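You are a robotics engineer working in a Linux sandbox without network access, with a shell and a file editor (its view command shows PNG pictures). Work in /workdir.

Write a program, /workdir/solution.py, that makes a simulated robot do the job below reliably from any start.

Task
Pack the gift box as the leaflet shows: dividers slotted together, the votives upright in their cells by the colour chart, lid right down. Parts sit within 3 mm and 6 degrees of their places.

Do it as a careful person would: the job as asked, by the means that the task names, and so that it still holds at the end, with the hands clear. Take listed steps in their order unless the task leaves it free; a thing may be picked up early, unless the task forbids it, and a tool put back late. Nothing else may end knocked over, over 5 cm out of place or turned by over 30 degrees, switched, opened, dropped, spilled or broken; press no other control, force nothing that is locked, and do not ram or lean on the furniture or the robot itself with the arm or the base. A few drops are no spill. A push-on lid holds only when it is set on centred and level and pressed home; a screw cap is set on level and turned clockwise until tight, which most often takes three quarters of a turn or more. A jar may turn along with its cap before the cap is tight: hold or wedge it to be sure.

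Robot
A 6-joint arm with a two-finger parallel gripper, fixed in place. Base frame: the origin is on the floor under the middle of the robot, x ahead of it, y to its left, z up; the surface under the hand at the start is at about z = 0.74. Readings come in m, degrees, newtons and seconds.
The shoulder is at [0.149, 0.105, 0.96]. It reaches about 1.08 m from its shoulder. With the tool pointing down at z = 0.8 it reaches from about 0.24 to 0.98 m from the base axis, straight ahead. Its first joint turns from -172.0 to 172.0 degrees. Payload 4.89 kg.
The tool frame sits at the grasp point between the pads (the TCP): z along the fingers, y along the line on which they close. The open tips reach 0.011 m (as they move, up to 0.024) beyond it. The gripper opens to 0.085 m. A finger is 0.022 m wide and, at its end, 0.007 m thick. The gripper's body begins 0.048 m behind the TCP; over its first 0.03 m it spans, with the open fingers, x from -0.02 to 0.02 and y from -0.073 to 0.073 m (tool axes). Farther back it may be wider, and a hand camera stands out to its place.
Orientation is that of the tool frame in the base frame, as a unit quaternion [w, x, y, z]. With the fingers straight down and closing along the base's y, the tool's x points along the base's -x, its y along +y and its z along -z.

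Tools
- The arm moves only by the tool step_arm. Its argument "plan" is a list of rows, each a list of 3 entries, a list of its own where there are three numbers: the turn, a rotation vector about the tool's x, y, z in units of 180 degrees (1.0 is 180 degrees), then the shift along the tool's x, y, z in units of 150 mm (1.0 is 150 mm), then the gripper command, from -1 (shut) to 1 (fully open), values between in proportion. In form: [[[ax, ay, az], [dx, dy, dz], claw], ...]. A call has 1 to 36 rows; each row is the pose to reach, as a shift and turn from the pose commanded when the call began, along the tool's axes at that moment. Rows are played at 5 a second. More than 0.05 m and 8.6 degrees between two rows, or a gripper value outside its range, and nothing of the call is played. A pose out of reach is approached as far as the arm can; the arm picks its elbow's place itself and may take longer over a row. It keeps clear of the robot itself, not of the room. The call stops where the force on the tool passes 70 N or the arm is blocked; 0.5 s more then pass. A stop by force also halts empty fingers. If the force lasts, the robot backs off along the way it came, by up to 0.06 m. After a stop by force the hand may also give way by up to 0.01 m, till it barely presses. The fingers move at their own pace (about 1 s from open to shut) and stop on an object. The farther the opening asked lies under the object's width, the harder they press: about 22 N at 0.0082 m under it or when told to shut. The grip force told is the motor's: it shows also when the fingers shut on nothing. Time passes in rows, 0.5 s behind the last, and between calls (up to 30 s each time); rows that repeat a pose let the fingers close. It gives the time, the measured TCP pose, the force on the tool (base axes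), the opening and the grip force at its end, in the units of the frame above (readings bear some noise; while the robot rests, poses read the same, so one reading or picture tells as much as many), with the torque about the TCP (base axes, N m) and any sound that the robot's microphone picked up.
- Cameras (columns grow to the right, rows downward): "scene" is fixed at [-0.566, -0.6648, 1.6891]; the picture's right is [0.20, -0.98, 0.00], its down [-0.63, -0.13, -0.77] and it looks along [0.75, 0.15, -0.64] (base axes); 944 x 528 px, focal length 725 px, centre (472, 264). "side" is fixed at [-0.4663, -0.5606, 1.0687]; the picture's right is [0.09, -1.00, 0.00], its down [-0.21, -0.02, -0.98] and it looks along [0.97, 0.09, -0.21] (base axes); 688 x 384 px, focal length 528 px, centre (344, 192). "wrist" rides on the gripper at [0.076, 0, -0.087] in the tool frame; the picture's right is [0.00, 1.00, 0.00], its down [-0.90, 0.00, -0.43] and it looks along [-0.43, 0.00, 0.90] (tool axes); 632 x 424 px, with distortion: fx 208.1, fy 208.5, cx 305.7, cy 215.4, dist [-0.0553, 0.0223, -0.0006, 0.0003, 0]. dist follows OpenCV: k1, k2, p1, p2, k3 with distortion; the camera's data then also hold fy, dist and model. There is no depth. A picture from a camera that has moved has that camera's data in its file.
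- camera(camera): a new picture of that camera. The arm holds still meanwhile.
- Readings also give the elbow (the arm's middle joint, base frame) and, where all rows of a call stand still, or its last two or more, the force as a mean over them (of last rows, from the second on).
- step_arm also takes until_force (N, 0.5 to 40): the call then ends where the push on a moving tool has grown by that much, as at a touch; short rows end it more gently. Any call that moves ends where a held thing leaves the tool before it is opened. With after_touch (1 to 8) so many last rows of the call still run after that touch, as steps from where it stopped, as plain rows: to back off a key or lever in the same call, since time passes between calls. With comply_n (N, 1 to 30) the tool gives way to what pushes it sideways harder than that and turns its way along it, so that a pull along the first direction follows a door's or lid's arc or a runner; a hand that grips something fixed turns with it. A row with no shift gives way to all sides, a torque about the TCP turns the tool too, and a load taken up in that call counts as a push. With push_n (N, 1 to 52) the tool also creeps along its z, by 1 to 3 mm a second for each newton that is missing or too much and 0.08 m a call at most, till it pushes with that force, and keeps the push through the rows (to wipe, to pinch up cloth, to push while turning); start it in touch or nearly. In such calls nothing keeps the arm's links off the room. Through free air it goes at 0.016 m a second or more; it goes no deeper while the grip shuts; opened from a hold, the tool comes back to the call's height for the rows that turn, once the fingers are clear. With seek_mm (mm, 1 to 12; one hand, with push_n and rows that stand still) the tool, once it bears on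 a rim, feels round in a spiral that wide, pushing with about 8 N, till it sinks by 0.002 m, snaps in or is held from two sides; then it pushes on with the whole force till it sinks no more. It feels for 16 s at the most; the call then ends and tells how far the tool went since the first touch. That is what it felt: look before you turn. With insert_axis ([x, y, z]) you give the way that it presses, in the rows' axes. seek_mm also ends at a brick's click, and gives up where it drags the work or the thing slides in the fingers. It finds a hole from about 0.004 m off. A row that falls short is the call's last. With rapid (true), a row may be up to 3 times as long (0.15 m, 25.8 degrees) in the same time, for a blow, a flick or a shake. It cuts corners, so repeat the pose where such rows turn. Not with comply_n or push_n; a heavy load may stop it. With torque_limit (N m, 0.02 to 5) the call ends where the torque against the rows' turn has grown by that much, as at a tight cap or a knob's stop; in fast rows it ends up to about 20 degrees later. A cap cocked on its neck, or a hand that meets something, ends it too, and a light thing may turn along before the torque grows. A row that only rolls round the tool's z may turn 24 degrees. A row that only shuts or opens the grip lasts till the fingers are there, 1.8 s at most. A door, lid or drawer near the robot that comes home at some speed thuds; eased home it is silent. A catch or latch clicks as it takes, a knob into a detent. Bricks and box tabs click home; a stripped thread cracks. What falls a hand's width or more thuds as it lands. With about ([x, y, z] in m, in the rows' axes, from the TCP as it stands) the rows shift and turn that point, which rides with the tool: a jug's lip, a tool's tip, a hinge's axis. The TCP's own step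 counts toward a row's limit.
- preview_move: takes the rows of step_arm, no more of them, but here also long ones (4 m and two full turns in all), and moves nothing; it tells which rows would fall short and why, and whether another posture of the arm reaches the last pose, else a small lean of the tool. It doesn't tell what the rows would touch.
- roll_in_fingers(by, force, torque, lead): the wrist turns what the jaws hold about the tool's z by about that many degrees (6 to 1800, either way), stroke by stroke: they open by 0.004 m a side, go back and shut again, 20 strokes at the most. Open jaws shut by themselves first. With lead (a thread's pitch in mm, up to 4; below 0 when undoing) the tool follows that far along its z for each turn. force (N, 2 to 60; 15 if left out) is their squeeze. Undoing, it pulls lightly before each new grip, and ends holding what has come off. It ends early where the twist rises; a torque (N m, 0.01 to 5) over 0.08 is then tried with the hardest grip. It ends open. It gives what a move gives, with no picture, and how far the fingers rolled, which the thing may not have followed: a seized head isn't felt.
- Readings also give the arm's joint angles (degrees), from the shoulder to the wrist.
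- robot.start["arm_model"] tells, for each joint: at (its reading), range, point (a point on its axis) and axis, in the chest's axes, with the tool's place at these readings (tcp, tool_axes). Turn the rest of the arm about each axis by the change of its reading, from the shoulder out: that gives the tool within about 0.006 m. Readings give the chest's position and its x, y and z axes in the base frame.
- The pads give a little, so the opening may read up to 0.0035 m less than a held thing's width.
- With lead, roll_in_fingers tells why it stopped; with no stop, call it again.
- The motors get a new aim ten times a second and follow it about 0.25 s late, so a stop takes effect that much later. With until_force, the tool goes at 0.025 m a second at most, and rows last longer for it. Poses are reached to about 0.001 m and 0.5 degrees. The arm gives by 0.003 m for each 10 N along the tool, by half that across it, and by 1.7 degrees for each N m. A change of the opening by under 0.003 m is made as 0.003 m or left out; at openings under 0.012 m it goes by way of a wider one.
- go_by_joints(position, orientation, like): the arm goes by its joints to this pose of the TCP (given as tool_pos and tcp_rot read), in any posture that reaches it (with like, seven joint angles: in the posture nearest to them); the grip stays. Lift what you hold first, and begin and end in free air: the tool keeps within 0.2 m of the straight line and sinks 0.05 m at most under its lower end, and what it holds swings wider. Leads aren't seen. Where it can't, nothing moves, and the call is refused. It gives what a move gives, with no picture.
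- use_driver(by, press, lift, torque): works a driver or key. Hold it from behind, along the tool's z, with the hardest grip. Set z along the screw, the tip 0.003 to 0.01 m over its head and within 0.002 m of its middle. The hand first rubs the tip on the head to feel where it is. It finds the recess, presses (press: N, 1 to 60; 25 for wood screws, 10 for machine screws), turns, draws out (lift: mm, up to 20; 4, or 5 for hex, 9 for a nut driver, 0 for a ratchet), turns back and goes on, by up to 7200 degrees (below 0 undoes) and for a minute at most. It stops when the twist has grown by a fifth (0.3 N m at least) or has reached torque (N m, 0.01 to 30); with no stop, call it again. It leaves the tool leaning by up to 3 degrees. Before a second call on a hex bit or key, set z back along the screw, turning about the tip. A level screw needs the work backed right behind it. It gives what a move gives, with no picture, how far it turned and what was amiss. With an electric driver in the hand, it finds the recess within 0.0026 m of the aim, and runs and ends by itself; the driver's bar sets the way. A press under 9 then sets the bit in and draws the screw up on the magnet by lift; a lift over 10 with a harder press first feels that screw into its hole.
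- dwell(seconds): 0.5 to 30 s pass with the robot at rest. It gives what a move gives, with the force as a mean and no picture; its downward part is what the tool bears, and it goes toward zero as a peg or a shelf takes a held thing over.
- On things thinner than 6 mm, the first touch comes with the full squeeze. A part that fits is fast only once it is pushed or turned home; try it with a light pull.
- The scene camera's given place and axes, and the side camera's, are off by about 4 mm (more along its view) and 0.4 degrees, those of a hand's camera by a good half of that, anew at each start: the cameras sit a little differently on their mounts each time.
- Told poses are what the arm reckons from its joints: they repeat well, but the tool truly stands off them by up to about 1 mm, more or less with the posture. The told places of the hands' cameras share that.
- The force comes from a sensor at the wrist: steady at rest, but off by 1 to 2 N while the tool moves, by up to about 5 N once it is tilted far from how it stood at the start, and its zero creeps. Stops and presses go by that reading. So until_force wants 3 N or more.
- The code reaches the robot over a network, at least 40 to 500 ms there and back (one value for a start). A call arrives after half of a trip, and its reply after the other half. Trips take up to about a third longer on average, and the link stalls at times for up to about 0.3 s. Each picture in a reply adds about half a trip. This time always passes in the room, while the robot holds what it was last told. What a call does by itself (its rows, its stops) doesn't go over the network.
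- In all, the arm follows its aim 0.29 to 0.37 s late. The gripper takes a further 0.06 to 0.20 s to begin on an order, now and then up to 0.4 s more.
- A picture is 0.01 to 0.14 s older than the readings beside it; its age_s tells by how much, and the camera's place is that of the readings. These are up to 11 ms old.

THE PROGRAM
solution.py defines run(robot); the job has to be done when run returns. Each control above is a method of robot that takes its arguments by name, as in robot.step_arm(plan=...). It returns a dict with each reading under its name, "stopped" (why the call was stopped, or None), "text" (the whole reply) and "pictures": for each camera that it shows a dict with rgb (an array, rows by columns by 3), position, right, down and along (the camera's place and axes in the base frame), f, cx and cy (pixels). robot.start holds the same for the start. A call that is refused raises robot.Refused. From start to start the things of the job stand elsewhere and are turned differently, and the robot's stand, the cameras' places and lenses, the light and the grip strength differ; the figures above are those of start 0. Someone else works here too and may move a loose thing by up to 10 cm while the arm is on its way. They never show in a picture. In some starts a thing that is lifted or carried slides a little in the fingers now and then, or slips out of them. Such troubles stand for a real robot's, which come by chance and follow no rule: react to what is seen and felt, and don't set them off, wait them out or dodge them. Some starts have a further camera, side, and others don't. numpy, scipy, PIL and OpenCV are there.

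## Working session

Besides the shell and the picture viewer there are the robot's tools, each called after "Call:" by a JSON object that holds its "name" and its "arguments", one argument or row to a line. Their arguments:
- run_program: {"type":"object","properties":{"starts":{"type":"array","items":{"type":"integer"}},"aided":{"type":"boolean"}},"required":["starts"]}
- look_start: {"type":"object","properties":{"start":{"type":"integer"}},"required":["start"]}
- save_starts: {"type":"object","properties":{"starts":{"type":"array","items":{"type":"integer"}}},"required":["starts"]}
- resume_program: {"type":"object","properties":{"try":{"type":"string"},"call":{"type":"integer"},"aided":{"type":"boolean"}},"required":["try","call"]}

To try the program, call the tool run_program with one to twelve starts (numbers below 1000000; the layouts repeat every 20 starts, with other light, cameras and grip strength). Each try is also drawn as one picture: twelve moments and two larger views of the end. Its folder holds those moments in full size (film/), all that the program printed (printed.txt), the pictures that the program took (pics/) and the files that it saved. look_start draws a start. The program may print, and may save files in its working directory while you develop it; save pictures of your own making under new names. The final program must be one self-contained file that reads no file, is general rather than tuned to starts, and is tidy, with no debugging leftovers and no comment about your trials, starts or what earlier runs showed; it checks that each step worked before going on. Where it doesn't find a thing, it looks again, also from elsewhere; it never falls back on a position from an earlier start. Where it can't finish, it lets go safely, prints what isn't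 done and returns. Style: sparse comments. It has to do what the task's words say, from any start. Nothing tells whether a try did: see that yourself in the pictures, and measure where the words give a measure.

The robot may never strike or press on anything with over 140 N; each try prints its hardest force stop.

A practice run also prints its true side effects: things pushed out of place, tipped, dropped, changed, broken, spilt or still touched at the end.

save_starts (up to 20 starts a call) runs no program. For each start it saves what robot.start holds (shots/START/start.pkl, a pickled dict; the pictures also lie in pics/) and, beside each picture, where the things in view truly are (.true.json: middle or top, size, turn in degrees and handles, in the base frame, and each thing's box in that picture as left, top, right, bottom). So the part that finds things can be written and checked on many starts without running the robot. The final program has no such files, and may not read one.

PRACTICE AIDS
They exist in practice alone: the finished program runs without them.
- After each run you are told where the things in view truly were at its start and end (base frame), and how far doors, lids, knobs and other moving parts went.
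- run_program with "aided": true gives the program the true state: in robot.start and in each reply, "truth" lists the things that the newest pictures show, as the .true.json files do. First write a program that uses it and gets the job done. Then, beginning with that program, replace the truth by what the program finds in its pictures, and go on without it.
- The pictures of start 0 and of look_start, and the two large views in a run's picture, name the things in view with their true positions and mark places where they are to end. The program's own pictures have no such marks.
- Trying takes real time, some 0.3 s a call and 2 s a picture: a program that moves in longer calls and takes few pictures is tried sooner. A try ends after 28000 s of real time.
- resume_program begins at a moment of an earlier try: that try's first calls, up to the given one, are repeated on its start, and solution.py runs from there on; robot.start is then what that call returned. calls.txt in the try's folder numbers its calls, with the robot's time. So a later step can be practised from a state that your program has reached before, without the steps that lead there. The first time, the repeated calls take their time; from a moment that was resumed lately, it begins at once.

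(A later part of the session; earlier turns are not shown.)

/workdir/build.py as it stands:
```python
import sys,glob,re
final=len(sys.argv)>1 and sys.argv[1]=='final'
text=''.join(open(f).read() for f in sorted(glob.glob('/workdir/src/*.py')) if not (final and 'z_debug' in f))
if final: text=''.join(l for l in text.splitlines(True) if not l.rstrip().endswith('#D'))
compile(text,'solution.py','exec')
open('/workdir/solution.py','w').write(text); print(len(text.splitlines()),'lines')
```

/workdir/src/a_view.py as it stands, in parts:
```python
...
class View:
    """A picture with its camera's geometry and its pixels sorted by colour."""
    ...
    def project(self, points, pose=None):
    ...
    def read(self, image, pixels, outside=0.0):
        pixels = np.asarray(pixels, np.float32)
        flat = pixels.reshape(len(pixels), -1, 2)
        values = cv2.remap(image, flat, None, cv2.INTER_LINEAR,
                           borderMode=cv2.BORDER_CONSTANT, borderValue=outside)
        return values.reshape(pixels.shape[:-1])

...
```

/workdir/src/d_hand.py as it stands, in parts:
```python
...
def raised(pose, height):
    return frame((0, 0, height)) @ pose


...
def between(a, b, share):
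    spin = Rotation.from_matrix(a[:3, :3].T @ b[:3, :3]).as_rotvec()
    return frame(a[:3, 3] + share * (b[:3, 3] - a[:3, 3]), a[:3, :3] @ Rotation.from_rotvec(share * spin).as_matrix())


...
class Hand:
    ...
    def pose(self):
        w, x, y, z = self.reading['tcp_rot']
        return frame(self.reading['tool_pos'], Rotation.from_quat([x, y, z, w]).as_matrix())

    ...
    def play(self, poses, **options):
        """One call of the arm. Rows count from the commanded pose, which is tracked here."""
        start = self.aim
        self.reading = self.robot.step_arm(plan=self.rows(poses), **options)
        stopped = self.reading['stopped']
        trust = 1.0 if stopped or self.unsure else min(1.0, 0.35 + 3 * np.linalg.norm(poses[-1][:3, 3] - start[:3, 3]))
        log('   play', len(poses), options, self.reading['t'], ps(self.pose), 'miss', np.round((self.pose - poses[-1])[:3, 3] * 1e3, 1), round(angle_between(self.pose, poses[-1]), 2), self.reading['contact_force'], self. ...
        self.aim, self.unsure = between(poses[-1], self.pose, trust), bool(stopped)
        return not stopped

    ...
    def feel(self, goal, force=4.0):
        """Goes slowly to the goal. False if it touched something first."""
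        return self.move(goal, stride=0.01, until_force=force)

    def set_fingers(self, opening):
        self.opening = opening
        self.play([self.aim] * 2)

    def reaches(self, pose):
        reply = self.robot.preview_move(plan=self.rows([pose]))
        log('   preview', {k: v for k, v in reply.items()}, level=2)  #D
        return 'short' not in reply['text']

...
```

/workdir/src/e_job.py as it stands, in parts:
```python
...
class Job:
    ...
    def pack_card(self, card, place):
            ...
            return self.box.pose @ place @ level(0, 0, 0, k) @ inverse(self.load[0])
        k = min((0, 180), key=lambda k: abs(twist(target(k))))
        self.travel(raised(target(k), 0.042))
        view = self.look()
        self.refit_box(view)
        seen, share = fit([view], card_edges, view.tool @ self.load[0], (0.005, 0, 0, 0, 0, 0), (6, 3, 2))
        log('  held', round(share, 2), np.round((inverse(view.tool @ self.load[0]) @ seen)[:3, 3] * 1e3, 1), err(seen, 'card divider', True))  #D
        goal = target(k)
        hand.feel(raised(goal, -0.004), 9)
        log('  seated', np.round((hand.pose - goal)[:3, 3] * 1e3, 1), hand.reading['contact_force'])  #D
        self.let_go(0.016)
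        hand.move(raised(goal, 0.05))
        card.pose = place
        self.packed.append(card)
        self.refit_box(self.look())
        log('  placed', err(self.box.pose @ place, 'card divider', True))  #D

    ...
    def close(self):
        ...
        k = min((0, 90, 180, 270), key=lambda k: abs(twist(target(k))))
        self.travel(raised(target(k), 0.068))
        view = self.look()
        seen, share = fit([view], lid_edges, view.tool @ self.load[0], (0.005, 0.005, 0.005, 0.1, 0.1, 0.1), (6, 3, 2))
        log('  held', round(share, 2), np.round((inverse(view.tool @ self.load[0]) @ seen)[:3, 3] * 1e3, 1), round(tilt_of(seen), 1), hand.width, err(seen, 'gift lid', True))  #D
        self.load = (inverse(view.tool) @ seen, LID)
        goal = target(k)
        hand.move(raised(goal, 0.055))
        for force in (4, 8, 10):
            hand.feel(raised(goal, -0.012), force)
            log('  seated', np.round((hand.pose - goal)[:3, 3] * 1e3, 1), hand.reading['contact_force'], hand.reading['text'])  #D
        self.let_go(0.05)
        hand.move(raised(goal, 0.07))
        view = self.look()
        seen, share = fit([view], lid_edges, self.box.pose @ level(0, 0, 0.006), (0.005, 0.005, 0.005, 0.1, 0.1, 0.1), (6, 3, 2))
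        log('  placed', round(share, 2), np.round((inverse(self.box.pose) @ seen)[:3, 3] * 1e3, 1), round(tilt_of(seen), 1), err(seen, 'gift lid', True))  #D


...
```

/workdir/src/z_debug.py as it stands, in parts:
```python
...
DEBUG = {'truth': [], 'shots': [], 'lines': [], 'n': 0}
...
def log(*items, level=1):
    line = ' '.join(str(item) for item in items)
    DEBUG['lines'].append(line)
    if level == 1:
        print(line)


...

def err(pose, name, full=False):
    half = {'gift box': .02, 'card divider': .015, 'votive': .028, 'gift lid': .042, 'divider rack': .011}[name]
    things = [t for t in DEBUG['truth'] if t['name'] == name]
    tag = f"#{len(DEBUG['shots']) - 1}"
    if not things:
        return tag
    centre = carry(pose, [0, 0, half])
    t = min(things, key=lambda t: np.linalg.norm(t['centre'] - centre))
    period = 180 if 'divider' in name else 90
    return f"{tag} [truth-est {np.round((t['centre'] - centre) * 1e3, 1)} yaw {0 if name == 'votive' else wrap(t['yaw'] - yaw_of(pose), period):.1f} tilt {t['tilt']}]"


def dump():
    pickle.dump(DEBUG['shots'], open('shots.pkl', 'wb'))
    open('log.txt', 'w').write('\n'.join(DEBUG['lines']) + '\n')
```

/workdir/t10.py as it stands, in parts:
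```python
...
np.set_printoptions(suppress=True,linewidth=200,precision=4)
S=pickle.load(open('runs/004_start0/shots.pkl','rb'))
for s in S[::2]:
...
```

View /workdir/runs/007_start0/film.png

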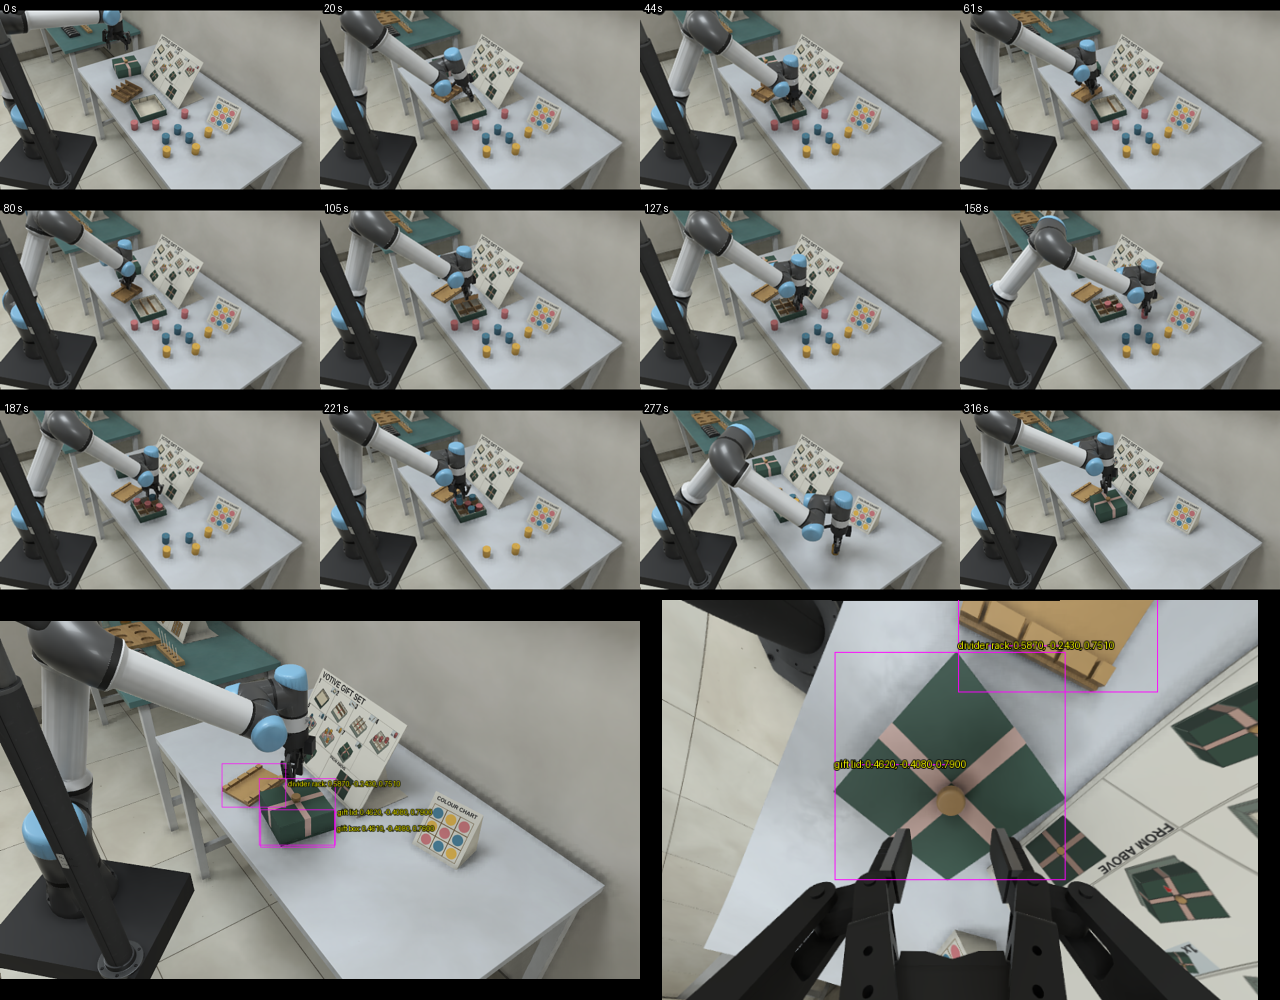

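```bash
cd /workdir && head -100 runs/007_start0/printed.txt | cut -c1-220; grep preview runs/007_start0/log.txt
```

```text
box 0.83 (0.4600,-0.4070,0.7400) yaw 36.00 tilt 0.0
leaflet [0.84, 0.09] (0.6600,-0.4320,0.7400) yaw -138.00 tilt 0.0
chart [0.78, 0.27] (0.3950,-0.8070,0.7400) yaw -120.00 tilt 0.0
lid [0.61, 0.2] (0.8450,-0.1620,0.7400) yaw 30.00 tilt 0.0
rack [0.75, 0.08] (0.5900,-0.2470,0.7400) yaw 60.00 tilt 0.0
pattern ['blue', 'yellow', 'pink', 'yellow', 'pink', 'blue', 'pink', 'blue', 'yellow']
calibrated [-0.82 -1.31  5.23] [0.04 0.12 0.09] (0.4593,-0.4077,0.7403) yaw 36.06 tilt 0.0 [1. 1. 1. 1.] #6 [truth-est [ 0.7  0.7 -0.3] yaw -0.1 tilt 0]
pink [(0.97, array([ 0.328, -0.479])), (0.96, array([ 0.304, -0.371])), (0.95, array([ 0.442, -0.617])), (0.14, array([ 0.799, -0.893]))]
blue [(0.97, array([ 0.244, -0.545])), (0.96, array([ 0.316, -0.596])), (0.96, array([ 0.271, -0.659])), (0.11, array([ 0.301, -0.623]))]
yellow [(0.92, array([ 0.205, -0.695])), (0.91, array([ 0.325, -0.749])), (0.89, array([ 0.166, -0.563])), (0.09, array([-0.14, -0.44]))]
rack 0.68 (0.5866,-0.2435,0.7413) yaw 61.66 tilt 0.0 #7 [truth-est [ 0.4  0.5 -1.3] yaw 0.3 tilt 0]
  slot -0.06 0.98 [0.03 0.03] #7 [truth-est [ 0.7  0.4 -0.7] yaw 0.2 tilt 180]
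  slot -0.02 0.99 [0.08 0.02] #7 [truth-est [-0.2  0.6 -0.7] yaw 0.3 tilt 180]
  slot 0.02 1.0 [0.38 0.39] #7 [truth-est [ 0.4  1.1 -0.7] yaw 0.3 tilt 0]
  slot 0.06 1.0 [0.33 0.31] #7 [truth-est [ 0.6  1.2 -1.1] yaw 0.3 tilt 0]
card 1.0 (0.5688,-0.2334,0.7529) yaw 61.73 tilt 0.0 #8 [truth-est [ 0.2  0.4 -0.9] yaw 0.3 tilt 0]
  grip 0.0024 16.4
  box 0.99 shift [ 0.3  0.5 -0.1] -0.02 #11 [truth-est [ 0.4  0.2 -0.2] yaw -0.0 tilt 0]
  held 0.75 [-0.2 -0.   0. ] #11 [truth-est [ 0.2 -0.  -0.6] yaw -0.2 tilt 0]
  seated [ 0.  -0.6  0.8] [0.1, 0.7, 1.8]
  box 0.99 shift [-0.  -0.3  0. ] -0.02 #12 [truth-est [ 0.4 -0.5 -0.2] yaw -0.0 tilt 0]
  placed #12 [truth-est [ 0.4 -0.3  0.2] yaw -0.0 tilt 0]
card 1.0 (0.5334,-0.2145,0.7532) yaw 61.68 tilt 0.0 #13 [truth-est [ 0.6  0.5 -1.2] yaw 0.3 tilt 0]
  grip 0.0024 16.8
  box 1.0 shift [ 0.  -0.2 -0.1] 0.01 #16 [truth-est [ 0.4 -0.3 -0.2] yaw -0.0 tilt 0]
  held 0.91 [0.3 0.  0. ] #16 [truth-est [ 0.8  0.2 -0.7] yaw -0.1 tilt 1]
  seated [ 0.5 -0.4 30.7] [0.5, 0.6, 0.8]
  box 1.0 shift [ 0.2 -0.1  0.1] -0.02 #17 [truth-est [ 0.2 -0.2 -0.2] yaw -0.0 tilt 0]
  placed #17 [truth-est [-0.8 -0.5  0.2] yaw -0.0 tilt 0]
card 1.0 (0.6040,-0.2525,0.7526) yaw 61.70 tilt 0.0 #18 [truth-est [-0.   0.5 -0.6] yaw 0.3 tilt 180]
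  grip 0.0024 16.9
  box 1.0 shift [-0.1 -0.2  0.1] -0.01 #21 [truth-est [ 0.3 -0.  -0.3] yaw 0.0 tilt 0]
  held 0.99 [0.3 0.  0. ] #21 [truth-est [ 0.3 -0.3 -0. ] yaw 0.1 tilt 180]
  seated [ 0.6 -0.7  0.4] [-0.4, 0.3, 1.4]
  box 1.0 shift [ 0.5 -0.1  0.2] -0.13 #22 [truth-est [ 0.8  0.  -0.4] yaw 0.1 tilt 0]
  placed #22 [truth-est [ 1.1 -0.  -0. ] yaw 0.1 tilt 180]
card 1.0 (0.6392,-0.2714,0.7526) yaw 61.71 tilt 0.0 #23 [truth-est [ 0.8  0.4 -0.6] yaw 0.3 tilt 180]
  grip 0.0024 16.8
  box 0.97 shift [-0.2  0.2 -0.2] 0.01 #26 [truth-est [ 1.  -0.2 -0.2] yaw 0.1 tilt 0]
  held 0.75 [ 0.4 -0.   0. ] #26 [truth-est [ 1.1  0.1 -0.4] yaw 0.3 tilt 180]
  seated [-0.3  0.6  0.5] [-0.4, 0.0, 1.8]
  box 0.99 shift [0.  0.1 0. ] -0.12 #27 [truth-est [ 1.  -0.2 -0.3] yaw 0.2 tilt 0]
  placed #27 [truth-est [0.7 0.9 0.1] yaw 0.2 tilt 180]
votive pink 1.0 1.0 (0.3278,-0.4795,0.7400) yaw 0.00 tilt 0.0 #28 [truth-est [0.2 0.5 0. ] yaw 0.0 tilt 0] 0.029
  grip 0.0385 22.0
  box 1.0 shift [ 0.   0.1 -0.1] 0.02 #31 [truth-est [ 0.9 -0.3 -0.2] yaw 0.2 tilt 0]
  held 1.0 [-1.4  0.   2.5] 2.2 0.0385 #31 [truth-est [ 0.6 -1.6 -2.8] yaw 0.0 tilt 0]
  seated [0.2 0.2 0.2] [-1.4, 0.7, 1.7]
  box 1.0 shift [ 0.2 -0.  -0. ] 0.0 #32 [truth-est [ 0.8 -0.3 -0.2] yaw 0.2 tilt 0]
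  placed #32 [truth-est [1.6 0.3 0.2] yaw 0.0 tilt 0]
votive pink 1.0 1.0 (0.3046,-0.3703,0.7400) yaw 0.00 tilt 0.0 #33 [truth-est [0.4 0.3 0. ] yaw 0.0 tilt 0] 0.024
  grip 0.0385 21.6
  box 1.0 shift [-0.1 -0.   0.1] -0.02 #36 [truth-est [ 0.9 -0.3 -0.2] yaw 0.2 tilt 0]
  held 0.96 [-1.9  0.   3. ] 3.4 0.0385 #36 [truth-est [ 2.7 -0.5 -2.6] yaw 0.0 tilt 0]
  seated [0.  0.4 0.2] [-0.1, 0.3, 2.1]
  box 1.0 shift [ 0.1 -0.1 -0.1] -0.0 #37 [truth-est [ 0.8 -0.1 -0.2] yaw 0.2 tilt 0]
  placed #37 [truth-est [-0.2  0.9  0.2] yaw 0.0 tilt 0]
votive pink 1.0 1.0 (0.4425,-0.6186,0.7400) yaw 0.00 tilt 0.0 #38 [truth-est [0.5 0.6 0. ] yaw 0.0 tilt 0] 0.027
  grip 0.0385 22.2
  box 1.0 shift [-0.  -0.3 -0.1] 0.03 #41 [truth-est [ 0.9  0.2 -0.1] yaw 0.2 tilt 0]
  held 1.0 [-1.5  0.   2.7] 3.4 0.0385 #41 [truth-est [ 2.6  0.  -2.4] yaw 0.0 tilt 0]
  seated [ 0.8 -0.3  0.6] [0.8, 0.3, 1.7]
  box 1.0 shift [ 0.1 -0.  -0. ] 0.0 #42 [truth-est [ 0.8  0.2 -0. ] yaw 0.2 tilt 0]
  placed #42 [truth-est [ 1.  -0.3  0.4] yaw 0.0 tilt 0]
votive blue 1.0 1.0 (0.3160,-0.5966,0.7400) yaw 0.00 tilt 0.0 #43 [truth-est [0.  0.6 0. ] yaw 0.0 tilt 0] 0.024
  grip 0.0385 21.7
  box 1.0 shift [-0.2  0.6  0.2] 0.01 #46 [truth-est [ 1.  -0.4 -0.2] yaw 0.2 tilt 0]
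  held 1.0 [-1.2  0.   1.3] 1.3 0.0385 #46 [truth-est [ 1.   0.6 -1.5] yaw 0.0 tilt 0]
  seated [-0.   0.1  0.5] [0.0, 0.4, 1.4]
  box 1.0 shift [ 0.3 -0.1 -0.1] -0.02 #47 [truth-est [ 0.6 -0.3 -0.1] yaw 0.2 tilt 0]
  placed #47 [truth-est [0.  0.5 0.3] yaw 0.0 tilt 0]
votive blue 1.0 1.0 (0.2440,-0.5470,0.7400) yaw 0.00 tilt 0.0 #48 [truth-est [0. 0. 0.] yaw 0.0 tilt 0] 0.017
  grip 0.0385 21.8
  box 1.0 shift [-0.1 -0.   0.2] -0.02 #51 [truth-est [ 0.7 -0.2 -0.3] yaw 0.2 tilt 0]
  held 1.0 [-1.3 -0.   1.1] 1.1 0.0385 #51 [truth-est [ 0.  -0.9 -1.5] yaw 0.0 tilt 0]
  seated [ 0.2 -0.1  0.6] [-0.7, 1.0, 1.8]
  box 1.0 shift [-0.1 -0.   0.2] 0.01 #52 [truth-est [ 0.8 -0.2 -0.4] yaw 0.2 tilt 0]
  placed #52 [truth-est [ 1.5  0.7 -0. ] yaw 0.0 tilt 0]
votive blue 1.0 1.0 (0.2710,-0.6604,0.7400) yaw 0.00 tilt 0.0 #53 [truth-est [-0.   0.4  0. ] yaw 0.0 tilt 0] 0.013
  grip 0.0385 22.3
  box 1.0 shift [-0.1 -0.3 -0. ] -0.04 #56 [truth-est [ 0.9  0.1 -0.4] yaw 0.3 tilt 0]
  held 0.99 [-1.9  0.   2.8] 2.5 0.0385 #56 [truth-est [ 2.3  0.1 -3.4] yaw 0.0 tilt 0]
  seated [ 0.4 -0.4  0.3] [-0.3, 0.7, 2.2]
  box 1.0 shift [ 0.1  0.1 -0.2] 0.02 #57 [truth-est [ 0.8  0.1 -0.2] yaw 0.2 tilt 0]
  placed #57 [truth-est [ 0.7 -0.6  0.2] yaw 0.0 tilt 0]
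votive yellow 1.0 1.0 (0.1644,-0.5648,0.7400) yaw 0.00 tilt 0.0 #58 [truth-est [ 0.6 -0.2  0. ] yaw 0.0 tilt 0] 0.099
  grip 0.0387 21.8
  box 1.0 shift [-0.1  0.4 -0. ] 0.01 #61 [truth-est [ 0.9 -0.3 -0.2] yaw 0.2 tilt 0]
  held 0.99 [-1.3  0.   1.6] 1.7 0.0387 #61 [truth-est [ 0.1 -1.2 -1.6] yaw 0.0 tilt 0]
  seated [ 0.8 -0.6  0.6] [-0.1, 0.5, 1.4]
  box 1.0 shift [ 0.   0.1 -0.1] -0.0 #62 [truth-est [ 0.9 -0.4 -0.1] yaw 0.2 tilt 0]
  placed #62 [truth-est [1.  0.3 0.3] yaw 0.0 tilt 0]
votive yellow 1.0 1.0 (0.3270,-0.7521,0.7400) yaw 0.00 tilt 0.0 #63 [truth-est [-0.   0.1  0. ] yaw 0.0 tilt 0] 0.06
  grip 0.0385 21.6
  box 1.0 shift [ 0.1 -0.4  0. ] 0.03 #66 [truth-est [ 0.8 -0.  -0.1] yaw 0.2 tilt 0]
  held 0.95 [-1.4  0.   1.6] 3.0 0.0385 #66 [truth-est [ 1.6 -0.  -2.3] yaw 0.0 tilt 1]
  seated [-0.  -0.2  0.8] [-0.5, 0.0, 1.4]
  box 1.0 shift [-0.3  0.3  0.1] -0.04 #67 [truth-est [ 1.  -0.3 -0.2] yaw 0.2 tilt 0]
  placed #67 [truth-est [ 0.3 -0.1  0.2] yaw 0.0 tilt 0]
votive yellow 1.0 1.0 (0.2065,-0.6976,0.7400) yaw 0.00 tilt 0.0 #68 [truth-est [0.5 0.6 0. ] yaw 0.0 tilt 0] 0.177
   preview {'stopped': None, 'text': 'every row is in reach', 'every row is in reach': '', 'truth': [{'name': 'gift box', 'centre': [0.461, -0.408, 0.76], 'size': [0.162, 0.162, 0.04], 'yaw': -144.0, 'tilt': 0, 'foot_top_z': [0.74, 0.78]}, {'name': 'card divider', 'centre': [0.447, -0.388, 0.763], 'size': [0.148, 0.003, 0.03], 'yaw': 36.0, 'tilt': 0, 'foot_top_z': [0.748, 0.778]}, {'name': 'card divider', 'centre': [0.475, -0.427, 0.763], 'size': [0.148, 0.003, 0.03], 'yaw': -144.0, 'tilt': 0, 'foot_top_z': [0.748, 0.778]}, {'name': 'card divider', 'centre': [0.442, -0.422, 0.763], 'size': [0.148, 0.003, 0.03], 'yaw': -54.0, 'tilt': 180, 'foot_top_z': [0.748, 0.778]}, {'name': 'card divider',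 'centre': [0.48, -0.393, 0.763], 'size': [0.148, 0.003, 0.03], 'yaw': -54.0, 'tilt': 180, 'foot_top_z': [0.748, 0.778]}, {'name': 'votive', 'centre': [0.46, -0.407, 0.776], 'size': [0.039, 0.039, 0.056], 'yaw': -70.0, 'tilt': 0, 'foot_top_z': [0.748, 0.804]}, {'name': 'votive', 'centre': [0.451, -0.474, 0.776], 'size': [0.039, 0.039, 0.056], 'yaw': 42.0, 'tilt': 0, 'foot_top_z': [0.748, 0.804]}, {'name': 'votive', 'centre': [0.472, -0.342, 0.776], 'size': [0.039, 0.039, 0.056], 'yaw': 174.0, 'tilt': 0, 'foot_top_z': [0.748, 0.804]}, {'name': 'votive', 'centre': [0.423, -0.435, 0.776], 'size': [0.039, 0.039, 0.056], 'yaw': 17.0, 'tilt': 0, 'foot_top_z': [0.748, 0.804]}, {'name': 'votive', 'centre': [0.527, -0.418, 0.776], 'size': [0.039, 0.039, 0.056], 'yaw': 123.0, 'tilt': 0, 'foot_top_z': [0.748, 0.804]}, {'name': 'votive', 'centre': [0.433, -0.37, 0.776], 'size': [0.039, 0.039, 0.056], 'yaw': -98.0, 'tilt': 0, 'foot_top_z': [0.748, 0.804]}, {'name': 'votive', 'centre': [0.489, -0.446, 0.776], 'size': [0.039, 0.039, 0.056], 'yaw': 148.0, 'tilt': 0, 'foot_top_z': [0.748, 0.804]}, {'name': 'votive', 'centre': [0.395, -0.396, 0.776], 'size': [0.039, 0.039, 0.056], 'yaw': 165.0, 'tilt': 0, 'foot_top_z': [0.748, 0.804]}, {'name': 'votive', 'centre': [0.499, -0.38, 0.776], 'size': [0.039, 0.039, 0.056], 'yaw': 167.0, 'tilt': 0, 'foot_top_z': [0.748, 0.804]}, {'name': 'gift lid', 'centre': [0.841, -0.164, 0.782], 'size': [0.162, 0.162, 0.084], 'yaw': 123.0, 'tilt': 0, 'foot_top_z': [0.74, 0.824]}, {'name': 'divider rack', 'centre': [0.587, -0.243, 0.751], 'size': [0.12, 0.16, 0.022], 'yaw': -118.0, 'tilt': 0, 'foot_top_z': [0.74, 0.762]}], 'pictures': {}}
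```

```bash
cd /workdir && cat > lib.py <<'EOF'
import glob
for f in sorted(glob.glob('/workdir/src/*.py')): exec(compile(open(f).read(),f,'exec'))
import pickle,json,time,sys
np.set_printoptions(suppress=True,linewidth=200,precision=4)
def shots(run):
    d=sorted(glob.glob(f'/workdir/runs/{int(run):03d}_*'))[0]
    return pickle.load(open(d+'/shots.pkl','rb'))
def view_of(s,mount=None):
    p=dict(s['picture']); p['rgb']=cv2.imdecode(p['rgb'],1)
    v=View(p,s['mount'] if mount is None else mount,s['width'],s['white']); v.raw=p['rgb']; return v
def draw(v,sets=(),scale=2,crop=None,mask=False,text=None):
    im=v.raw[...,::-1].copy()
    if mask: im[v.hidden>0]=im[v.hidden>0]//2+np.uint8([60,0,60])
    x0,y0,x1,y1=crop or (0,0,im.shape[1],im.shape[0])
    im=cv2.resize(im[y0:y1,x0:x1],None,fx=scale,fy=scale,interpolation=cv2.INTER_CUBIC)
    for pts,col in sets:
        uv=pts if np.shape(pts)[-1]==2 else v.project(pts)
        for u in (uv-[x0,y0]+.5)*scale-.5: cv2.circle(im,(int(u[0]*8),int(u[1]*8)),8,col,-1,cv2.LINE_AA,3)
    if text: cv2.putText(im,str(text),(5,18),0,.6,(0,0,255),2)
    return im
def sheet(ims,cols=2,name='a'):
    h=max(i.shape[0] for i in ims); w=max(i.shape[1] for i in ims)
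    ims=[cv2.copyMakeBorder(i,0,h-i.shape[0],0,w-i.shape[1],0) for i in ims]
    ims+=[np.zeros_like(ims[0])]*(-len(ims)%cols)
    cv2.imwrite(f'/workdir/pics/{name}.png',np.vstack([np.hstack(ims[k:k+cols]) for k in range(0,len(ims),cols)]))
EOF
cat > show.py <<'EOF'
from lib import *
S=shots(sys.argv[1]); idx=[int(a) for a in sys.argv[2:]]
sc=1.4 if len(idx)<=4 else 1
sheet([draw(view_of(S[i]),scale=sc,text=f"#{i} t={S[i]['t']}") for i in idx],2 if len(idx)<=4 else 3)
EOF
python3 show.py 7 13 16 17 21 26 27 30 66 72
```

```text
(no output)
```

View /workdir/pics/a.png

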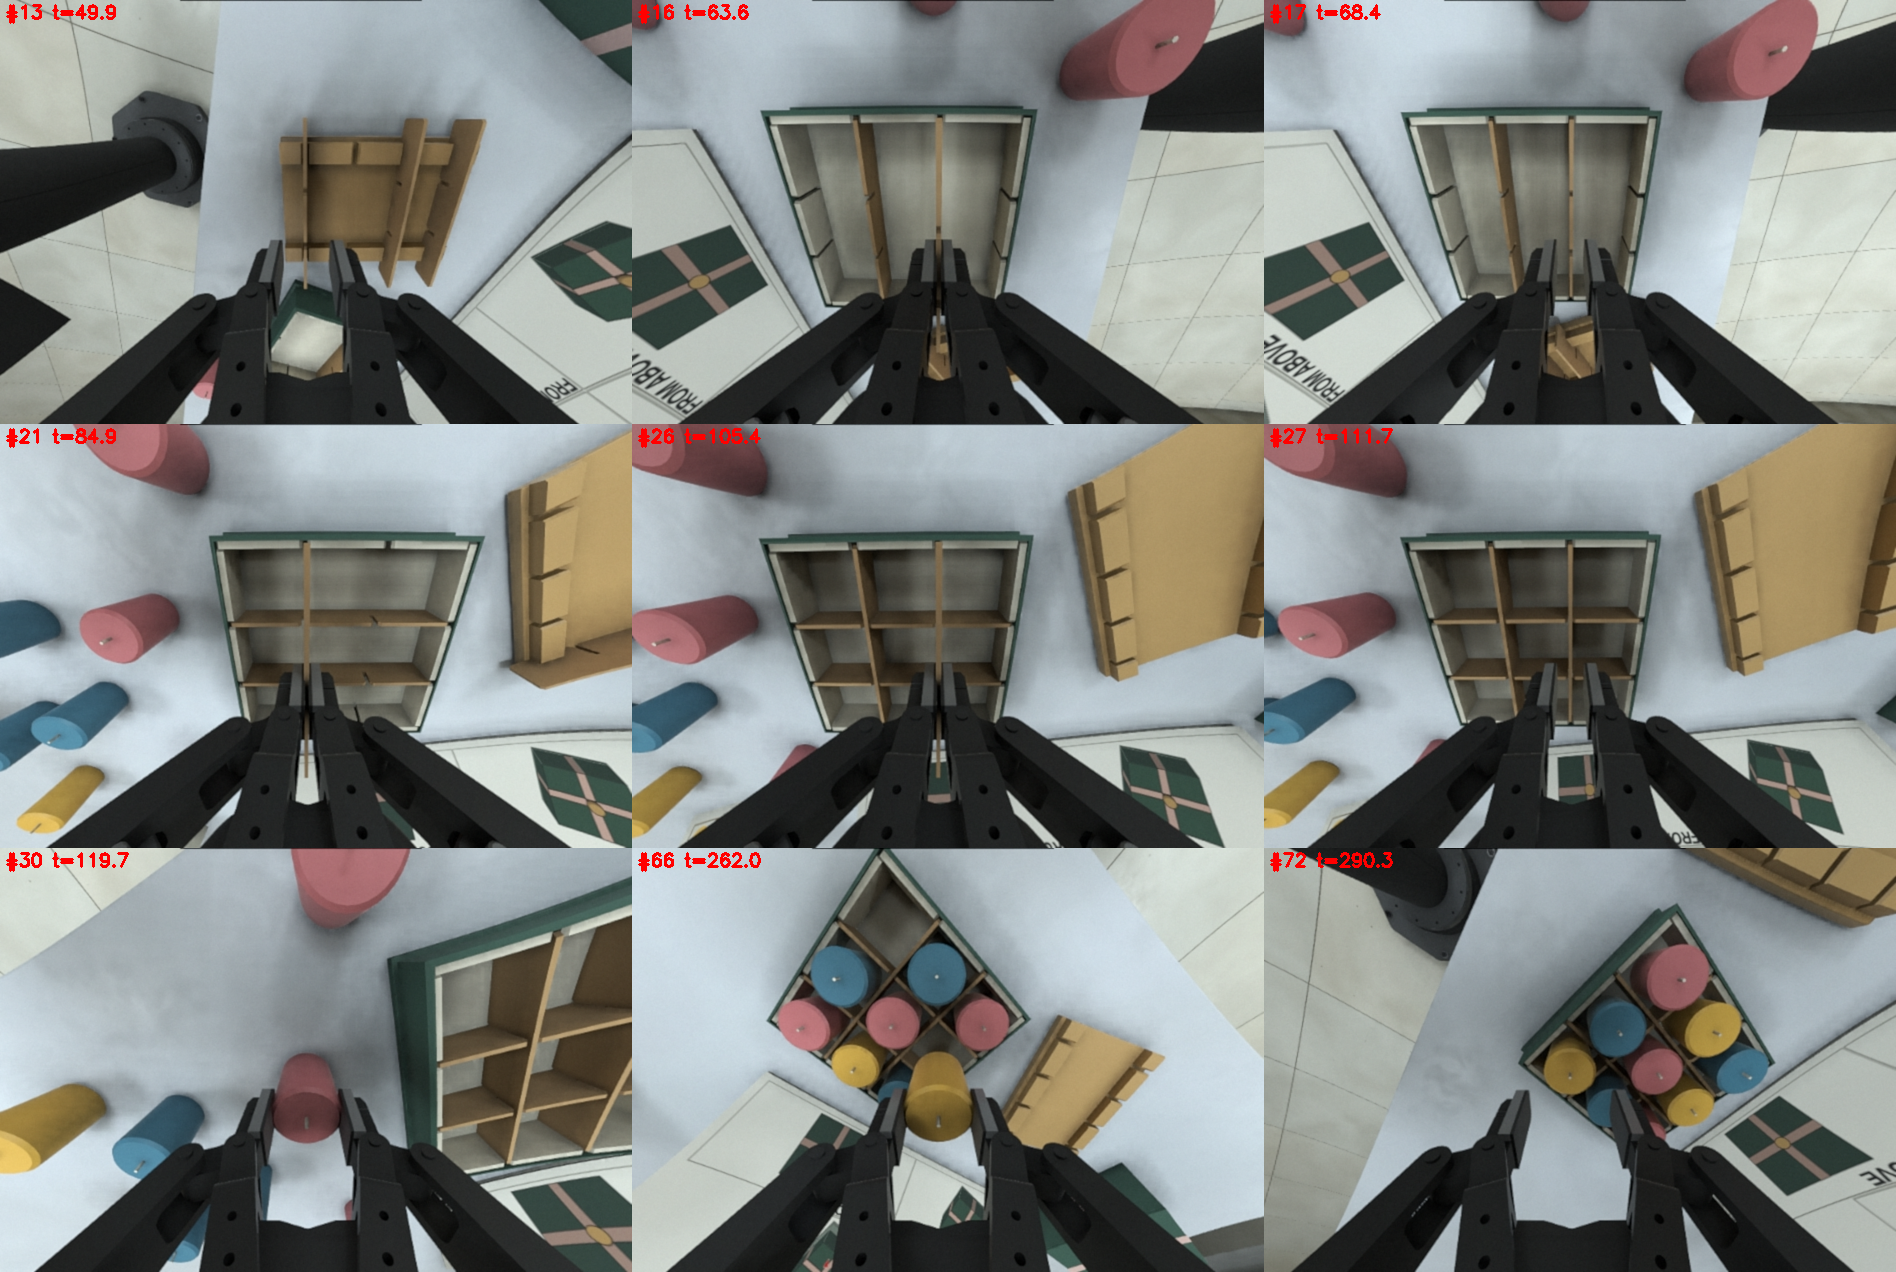

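```bash
cd /workdir && python3 - <<'EOF'
import re
p='src/d_hand.py'; s=open(p).read()
s=s.replace('''    def set_fingers(self''','''    def press(self, force):
        """Pushes straight down with this force, for as long as the tool sinks."""
        for _ in range(4):
            height = self.pose[2, 3]
            self.play([self.aim] * 5, push_n=force, insert_axis=(-self.aim[2, :3]).tolist())
            self.aim, self.unsure = self.pose, True
            log('   pressed', np.round((self.pose[2, 3] - height) * 1e3, 1), self.reading['contact_force'], self.reading['text'].splitlines()[11:])  #D
            if self.pose[2, 3] > height - 0.001:
                break

    def set_fingers(self''')
s=s.replace("""        self.aim, self.unsure = between(""","""        note(self)  #D
        self.aim, self.unsure = between(""")
s=s.replace("{k: v for k, v in reply.items()}","reply['text']").replace("'short' not in reply['text']","'every row is in reach' in reply['text']")
open(p,'w').write(s)
p='src/e_job.py'; s=open(p).read()
s=s.replace('''        hand.feel(raised(goal, -0.004), 9)
''','''        hand.feel(raised(goal, -0.004), 6)
        log('  touched', np.round((hand.pose - goal)[:3, 3] * 1e3, 1), hand.reading['contact_force'])  #D
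        hand.press(6)
''')
s=s.replace('''        for force in (4, 8, 10):
            hand.feel(raised(goal, -0.012), force)
            log('  seated', np.round((hand.pose - goal)[:3, 3] * 1e3, 1), hand.reading['contact_force'], hand.reading['text'])  #D
''','''        hand.feel(raised(goal, -0.012), 5)
        log('  touched', np.round((hand.pose - goal)[:3, 3] * 1e3, 1), hand.reading['contact_force'])  #D
        hand.press(6)
        hand.press(18)
        log('  seated', np.round((hand.pose - goal)[:3, 3] * 1e3, 1), hand.reading['contact_force'])  #D
''')
open(p,'w').write(s)
p='src/z_debug.py'; s=open(p).read()
s=s.replace("'n': 0","'plays': []").replace("level == 1:","level == 0:")
s=s.replace('''def err(''','''def note(hand):
    DEBUG['plays'].append(dict(t=hand.reading['t'], pose=hand.pose, width=hand.width, truth=hand.reading.get('truth'), text=hand.reading['text'], line=len(DEBUG['lines'])))


def err(''')
s+='''    pickle.dump(DEBUG['plays'], open('plays.pkl', 'wb'))
'''
open(p,'w').write(s)
EOF
python3 build.py
```

```text
968 lines
```

Call:
{"name": "run_program", "arguments": {
  "starts": [1,2,3,4,5,6],
  "aided": true
}}

```text
start 1: the program ran to its end; ended at 11 s after 7 calls; force stops 0; side effects: none; picture: runs/008_start1/film.png
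truly, at the start (base frame, m): gift box middle [0.372, -0.367, 0.76], turned 72.0 degrees; card divider middle [0.516, -0.163, 0.767], turned -153.0 degrees; card divider middle [0.534, -0.199, 0.767], turned -153.0 degrees; card divider middle [0.553, -0.234, 0.767], turned -153.0 degrees; card divider middle [0.571, -0.27, 0.767], turned -153.0 degrees; votive middle [0.199, -0.425, 0.768], turned -139.0 degrees; votive middle [0.435, -0.526, 0.768], turned 1.0 degrees; votive middle [0.397, -0.609, 0.768], turned -118.0 degrees; votive middle [0.138, -0.523, 0.768], turned 17.0 degrees; votive middle [0.246, -0.557, 0.768], turned 148.0 degrees; votive middle [0.199, -0.613, 0.768], turned -98.0 degrees; votive middle [0.067, -0.745, 0.768], turned 64.0 degrees; votive middle [0.157, -0.703, 0.768], turned 175.0 degrees; votive middle [0.32, -0.764, 0.768], turned -25.0 degrees; gift lid middle [0.702, -0.037, 0.782], turned 86.0 degrees; divider rack middle [0.544, -0.216, 0.751], turned -153.0 degrees
truly, at the end (base frame, m): gift box middle [0.372, -0.367, 0.76], turned 72.0 degrees; card divider middle [0.516, -0.163, 0.767], turned -153.0 degrees; card divider middle [0.534, -0.199, 0.767], turned -153.0 degrees; card divider middle [0.553, -0.234, 0.767], turned -153.0 degrees; card divider middle [0.571, -0.27, 0.767], turned -153.0 degrees; votive middle [0.199, -0.425, 0.768], turned -139.0 degrees; votive middle [0.435, -0.526, 0.768], turned 1.0 degrees; votive middle [0.397, -0.609, 0.768], turned -118.0 degrees; votive middle [0.138, -0.523, 0.768], turned 17.0 degrees; votive middle [0.246, -0.557, 0.768], turned 148.0 degrees; votive middle [0.199, -0.613, 0.768], turned -98.0 degrees; votive middle [0.067, -0.745, 0.768], turned 64.0 degrees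; votive middle [0.157, -0.703, 0.768], turned 175.0 degrees; votive middle [0.32, -0.764, 0.768], turned -25.0 degrees; gift lid middle [0.702, -0.037, 0.782], turned 86.0 degrees
Not done: the chart could not be read

start 2: the program crashed; ended at 135 s after 92 calls; force stops 0; side effects: none; picture: runs/008_start2/film.png
truly, at the start (base frame, m): gift box middle [0.518, -0.307, 0.76], turned -137.0 degrees; card divider middle [0.643, -0.144, 0.767], turned -147.0 degrees; card divider middle [0.665, -0.177, 0.767], turned -147.0 degrees; card divider middle [0.687, -0.211, 0.767], turned -147.0 degrees; card divider middle [0.709, -0.244, 0.767], turned -147.0 degrees; votive middle [0.398, -0.21, 0.768], turned 24.0 degrees; votive middle [0.399, -0.438, 0.768], turned 43.0 degrees; votive middle [0.472, -0.499, 0.768], turned 42.0 degrees; votive middle [0.331, -0.317, 0.768], turned -162.0 degrees; votive middle [0.308, -0.483, 0.768], turned 38.0 degrees; votive middle [0.352, -0.55, 0.768], turned -42.0 degrees; votive middle [0.189, -0.421, 0.768], turned -96.0 degrees; votive middle [0.258, -0.588, 0.768], turned -155.0 degrees; votive middle [0.378, -0.621, 0.768], turned 123.0 degrees; gift lid middle [0.856, -0.055, 0.782], turned -86.0 degrees; divider rack middle [0.676, -0.194, 0.751], turned -147.0 degrees
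truly, at the end (base frame, m): gift box middle [0.517, -0.308, 0.76], turned -138.0 degrees; card divider middle [0.501, -0.29, 0.763], turned -138.0 degrees; card divider middle [0.533, -0.325, 0.763], turned -138.0 degrees; card divider middle [0.535, -0.291, 0.763], turned 132.0 degrees; card divider middle [0.499, -0.323, 0.763], turned 132.0 degrees; votive middle [0.514, -0.375, 0.776], turned -27.0 degrees; votive middle [0.399, -0.438, 0.768], turned 43.0 degrees; votive middle [0.472, -0.499, 0.768], turned 42.0 degrees; votive middle [0.331, -0.317, 0.768], turned -162.0 degrees; votive middle [0.308, -0.483, 0.768], turned 38.0 degrees; votive middle [0.352, -0.55, 0.768], turned -42.0 degrees; votive middle [0.189, -0.421, 0.768], turned -96.0 degrees; votive middle [0.258, -0.588, 0.768], turned -155.0 degrees; votive middle [0.378, -0.621, 0.768], turned 123.0 degrees; gift lid middle [0.856, -0.055, 0.782], turned -86.0 degrees; leaflet middle [0.739, -0.449, 0.873], turned -133.0 degrees
Traceback (most recent call last):
  File "solution.py", line 912, in run
    job.votives()
    ~~~~~~~~~~~^^
  File "solution.py", line 862, in votives
    self.pack_votive(min(options, key=lambda thing: apart(thing.pose, self.box.pose)), cell)
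    ~~~~~~~~~~~~~~~~^^^^^^^^^^^^^^^^^^^^^^^^^^^^^^^^^^^^^^^^^^^^^^^^^^^^^^^^^^^^^^^^^^^^^^^^
  File "solution.py", line 824, in pack_votive
    self.travel(raised(grasp, 0.05), 0.056)
    ~~~~~~~~~~~^^^^^^^^^^^^^^^^^^^^^^^^^^^^
  File "solution.py", line 661, in travel
    if not hand.move(*stops, goal):
           ~~~~~~~~~^^^^^^^^^^^^^^
  File "solution.py", line 582, in move
    return all(self.play(poses[k:k + size], **options) for k in range(0, len(poses), size))
  File "solution.py", line 582, in <genexpr>
    return all(self.play(poses[k:k + size], **options) for k in range(0, len(poses), size))
               ~~~~~~~~~^^^^^^^^^^^^^^^^^^^^^^^^^^^^^^
  File "solution.py", line 569, in play
    self.reading = self.robot.step_arm(plan=self.rows(poses), **options)
                   ~~~~~~~~~~~~~~~~~~~^^^^^^^^^^^^^^^^^^^^^^^^^^^^^^^^^^
Refused: row 3 steps farther than a row can; nothing moved

start 3: the program ran to its end; ended at 355 s after 223 calls; force stops 0; side effects: none; picture: runs/008_start3/film.png
truly, at the start (base frame, m): gift box middle [0.452, -0.311, 0.76], turned -135.0 degrees; card divider middle [0.588, -0.192, 0.767], turned -138.0 degrees; card divider middle [0.614, -0.222, 0.767], turned -138.0 degrees; card divider middle [0.641, -0.251, 0.767], turned -138.0 degrees; card divider middle [0.667, -0.281, 0.767], turned -138.0 degrees; votive middle [0.223, -0.393, 0.768], turned 136.0 degrees; votive middle [0.35, -0.239, 0.768], turned 78.0 degrees; votive middle [0.449, -0.483, 0.768], turned -91.0 degrees; votive middle [0.189, -0.445, 0.768], turned -46.0 degrees; votive middle [0.344, -0.453, 0.768], turned -34.0 degrees; votive middle [0.286, -0.52, 0.768], turned -159.0 degrees; votive middle [0.158, -0.601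, 0.768], turned 148.0 degrees; votive middle [0.115, -0.495, 0.768], turned 18.0 degrees; votive middle [0.233, -0.673, 0.768], turned 133.0 degrees; gift lid middle [0.775, -0.011, 0.782], turned 111.0 degrees
truly, at the end (base frame, m): gift box middle [0.453, -0.311, 0.76], turned -135.0 degrees; card divider middle [0.47, -0.327, 0.763], turned 45.0 degrees; card divider middle [0.436, -0.293, 0.763], turned 45.0 degrees; card divider middle [0.47, -0.294, 0.763], turned 135.0 degrees; card divider middle [0.436, -0.327, 0.763], turned 135.0 degrees; votive middle [0.453, -0.243, 0.776], turned -126.0 degrees; votive middle [0.453, -0.378, 0.776], turned 38.0 degrees; votive middle [0.454, -0.311, 0.776], turned -124.0 degrees; votive middle [0.419, -0.278, 0.776], turned -56.0 degrees; votive middle [0.521, -0.31, 0.776], turned 34.0 degrees; votive middle [0.42, -0.345, 0.776], turned -172.0 degrees; votive middle [0.487, -0.276, 0.776], turned -122.0 degrees; votive middle [0.488, -0.344, 0.776], turned 19.0 degrees; votive middle [0.387, -0.311, 0.776], turned 129.0 degrees; gift lid middle [0.454, -0.311, 0.79], turned 45.0 degrees; divider rack middle [0.627, -0.236, 0.751], turned -138.0 degrees

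start 4: the program ran to its end; ended at 330 s after 228 calls; force stops 0; side effects: none; picture: runs/008_start4/film.png
truly, at the start (base frame, m): gift box middle [0.434, -0.297, 0.76], turned -125.0 degrees; card divider middle [0.514, -0.117, 0.767], turned -109.0 degrees; card divider middle [0.552, -0.13, 0.767], turned -109.0 degrees; card divider middle [0.589, -0.143, 0.767], turned -109.0 degrees; card divider middle [0.627, -0.157, 0.767], turned -109.0 degrees; votive middle [0.242, -0.399, 0.768], turned 104.0 degrees; votive middle [0.312, -0.42, 0.768], turned 49.0 degrees; votive middle [0.463, -0.462, 0.768], turned 144.0 degrees; votive middle [0.19, -0.479, 0.768], turned -88.0 degrees; votive middle [0.373, -0.516, 0.768], turned 71.0 degrees; votive middle [0.345, -0.588, 0.768], turned 110.0 degrees; votive middle [0.104, -0.514, 0.768], turned 29.0 degrees; votive middle [0.167, -0.597, 0.768], turned 142.0 degrees; votive middle [0.264, -0.568, 0.768], turned 53.0 degrees; gift lid middle [0.783, -0.022, 0.782], turned -78.0 degrees
truly, at the end (base frame, m): gift box middle [0.435, -0.298, 0.76], turned -125.0 degrees; card divider middle [0.416, -0.284, 0.763], turned -125.0 degrees; card divider middle [0.455, -0.312, 0.763], turned -125.0 degrees; card divider middle [0.422, -0.318, 0.763], turned -35.0 degrees; card divider middle [0.449, -0.279, 0.763], turned -35.0 degrees; votive middle [0.424, -0.233, 0.776], turned 98.0 degrees; votive middle [0.436, -0.298, 0.776], turned 38.0 degrees; votive middle [0.447, -0.365, 0.776], turned 123.0 degrees; votive middle [0.397, -0.271, 0.776], turned -86.0 degrees; votive middle [0.503, -0.287, 0.776], turned 60.0 degrees; votive middle [0.408, -0.338, 0.776], turned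 104.0 degrees; votive middle [0.462, -0.259, 0.776], turned 43.0 degrees; votive middle [0.37, -0.31, 0.776], turned 151.0 degrees; votive middle [0.474, -0.326, 0.776], turned 53.0 degrees; gift lid middle [0.436, -0.298, 0.79], turned -125.0 degrees; divider rack middle [0.571, -0.137, 0.751], turned -109.0 degrees

start 5: the program ran to its end; ended at 12 s after 7 calls; force stops 0; side effects: none; picture: runs/008_start5/film.png
truly, at the start (base frame, m): gift box middle [0.461, -0.317, 0.76], turned 30.0 degrees; card divider middle [0.506, -0.051, 0.767], turned -142.0 degrees; card divider middle [0.531, -0.083, 0.767], turned -142.0 degrees; card divider middle [0.556, -0.114, 0.767], turned -142.0 degrees; card divider middle [0.58, -0.146, 0.767], turned -142.0 degrees; votive middle [0.207, -0.359, 0.768], turned 46.0 degrees; votive middle [0.32, -0.456, 0.768], turned 55.0 degrees; votive middle [0.421, -0.492, 0.768], turned -92.0 degrees; votive middle [0.154, -0.433, 0.768], turned 54.0 degrees; votive middle [0.271, -0.341, 0.768], turned 42.0 degrees; votive middle [0.386, -0.558, 0.768], turned 76.0 degrees; votive middle [0.081, -0.567, 0.768], turned -12.0 degrees; votive middle [0.182, -0.551, 0.768], turned 172.0 degrees; votive middle [0.258, -0.655, 0.768], turned -86.0 degrees; gift lid middle [0.815, -0.091, 0.782], turned -140.0 degrees; colour chart middle [0.35, -0.711, 0.809], turned -124.0 degrees
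truly, at the end (base frame, m): gift box middle [0.461, -0.317, 0.76], turned 30.0 degrees; card divider middle [0.506, -0.051, 0.767], turned -142.0 degrees; card divider middle [0.531, -0.083, 0.767], turned -142.0 degrees; card divider middle [0.556, -0.114, 0.767], turned -142.0 degrees; card divider middle [0.58, -0.146, 0.767], turned -142.0 degrees; votive middle [0.207, -0.359, 0.768], turned 46.0 degrees; votive middle [0.32, -0.456, 0.768], turned 55.0 degrees; votive middle [0.421, -0.492, 0.768], turned -92.0 degrees; votive middle [0.154, -0.433, 0.768], turned 54.0 degrees; votive middle [0.271, -0.341, 0.768], turned 42.0 degrees; votive middle [0.386, -0.558, 0.768], turned 76.0 degrees; votive middle [0.081, -0.567, 0.768], turned -12.0 degrees; votive middle [0.182, -0.551, 0.768], turned 172.0 degrees; votive middle [0.258, -0.655, 0.768], turned -86.0 degrees; gift lid middle [0.815, -0.091, 0.782], turned -140.0 degrees; colour chart middle [0.35, -0.711, 0.809], turned -124.0 degrees
Not done: the chart could not be read

start 6: the program ran to its end; ended at 13 s after 6 calls; force stops 0; side effects: none; picture: runs/008_start6/film.png
truly, at the start (base frame, m): gift box middle [0.504, -0.424, 0.76], turned 64.0 degrees; card divider middle [0.65, -0.224, 0.767], turned -152.0 degrees; card divider middle [0.669, -0.26, 0.767], turned -152.0 degrees; card divider middle [0.688, -0.295, 0.767], turned -152.0 degrees; card divider middle [0.707, -0.33, 0.767], turned -152.0 degrees; votive middle [0.314, -0.46, 0.768], turned -20.0 degrees; votive middle [0.441, -0.568, 0.768], turned 55.0 degrees; votive middle [0.484, -0.62, 0.768], turned -48.0 degrees; votive middle [0.236, -0.505, 0.768], turned 142.0 degrees; votive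 middle [0.375, -0.524, 0.768], turned 75.0 degrees; votive middle [0.427, -0.739, 0.768], turned -103.0 degrees; votive middle [0.233, -0.599, 0.768], turned 148.0 degrees; votive middle [0.242, -0.731, 0.768], turned 166.0 degrees; votive middle [0.353, -0.692, 0.768], turned 90.0 degrees; gift lid middle [0.858, -0.113, 0.782], turned -99.0 degrees
truly, at the end (base frame, m): gift box middle [0.504, -0.424, 0.76], turned 64.0 degrees; card divider middle [0.65, -0.224, 0.767], turned -152.0 degrees; card divider middle [0.669, -0.26, 0.767], turned -152.0 degrees; card divider middle [0.688, -0.295, 0.767], turned -152.0 degrees; card divider middle [0.707, -0.33, 0.767], turned -152.0 degrees; votive middle [0.314, -0.46, 0.768], turned -20.0 degrees; votive middle [0.441, -0.568, 0.768], turned 55.0 degrees; votive middle [0.484, -0.62, 0.768], turned -48.0 degrees; votive middle [0.236, -0.505, 0.768], turned 142.0 degrees; votive middle [0.375, -0.524, 0.768], turned 75.0 degrees; votive middle [0.427, -0.739, 0.768], turned -103.0 degrees; votive middle [0.233, -0.599, 0.768], turned 148.0 degrees; votive middle [0.242, -0.731, 0.768], turned 166.0 degrees; votive middle [0.353, -0.692, 0.768], turned 90.0 degrees; gift lid middle [0.858, -0.113, 0.782], turned -99.0 degrees
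Not done: the chart could not be read
```

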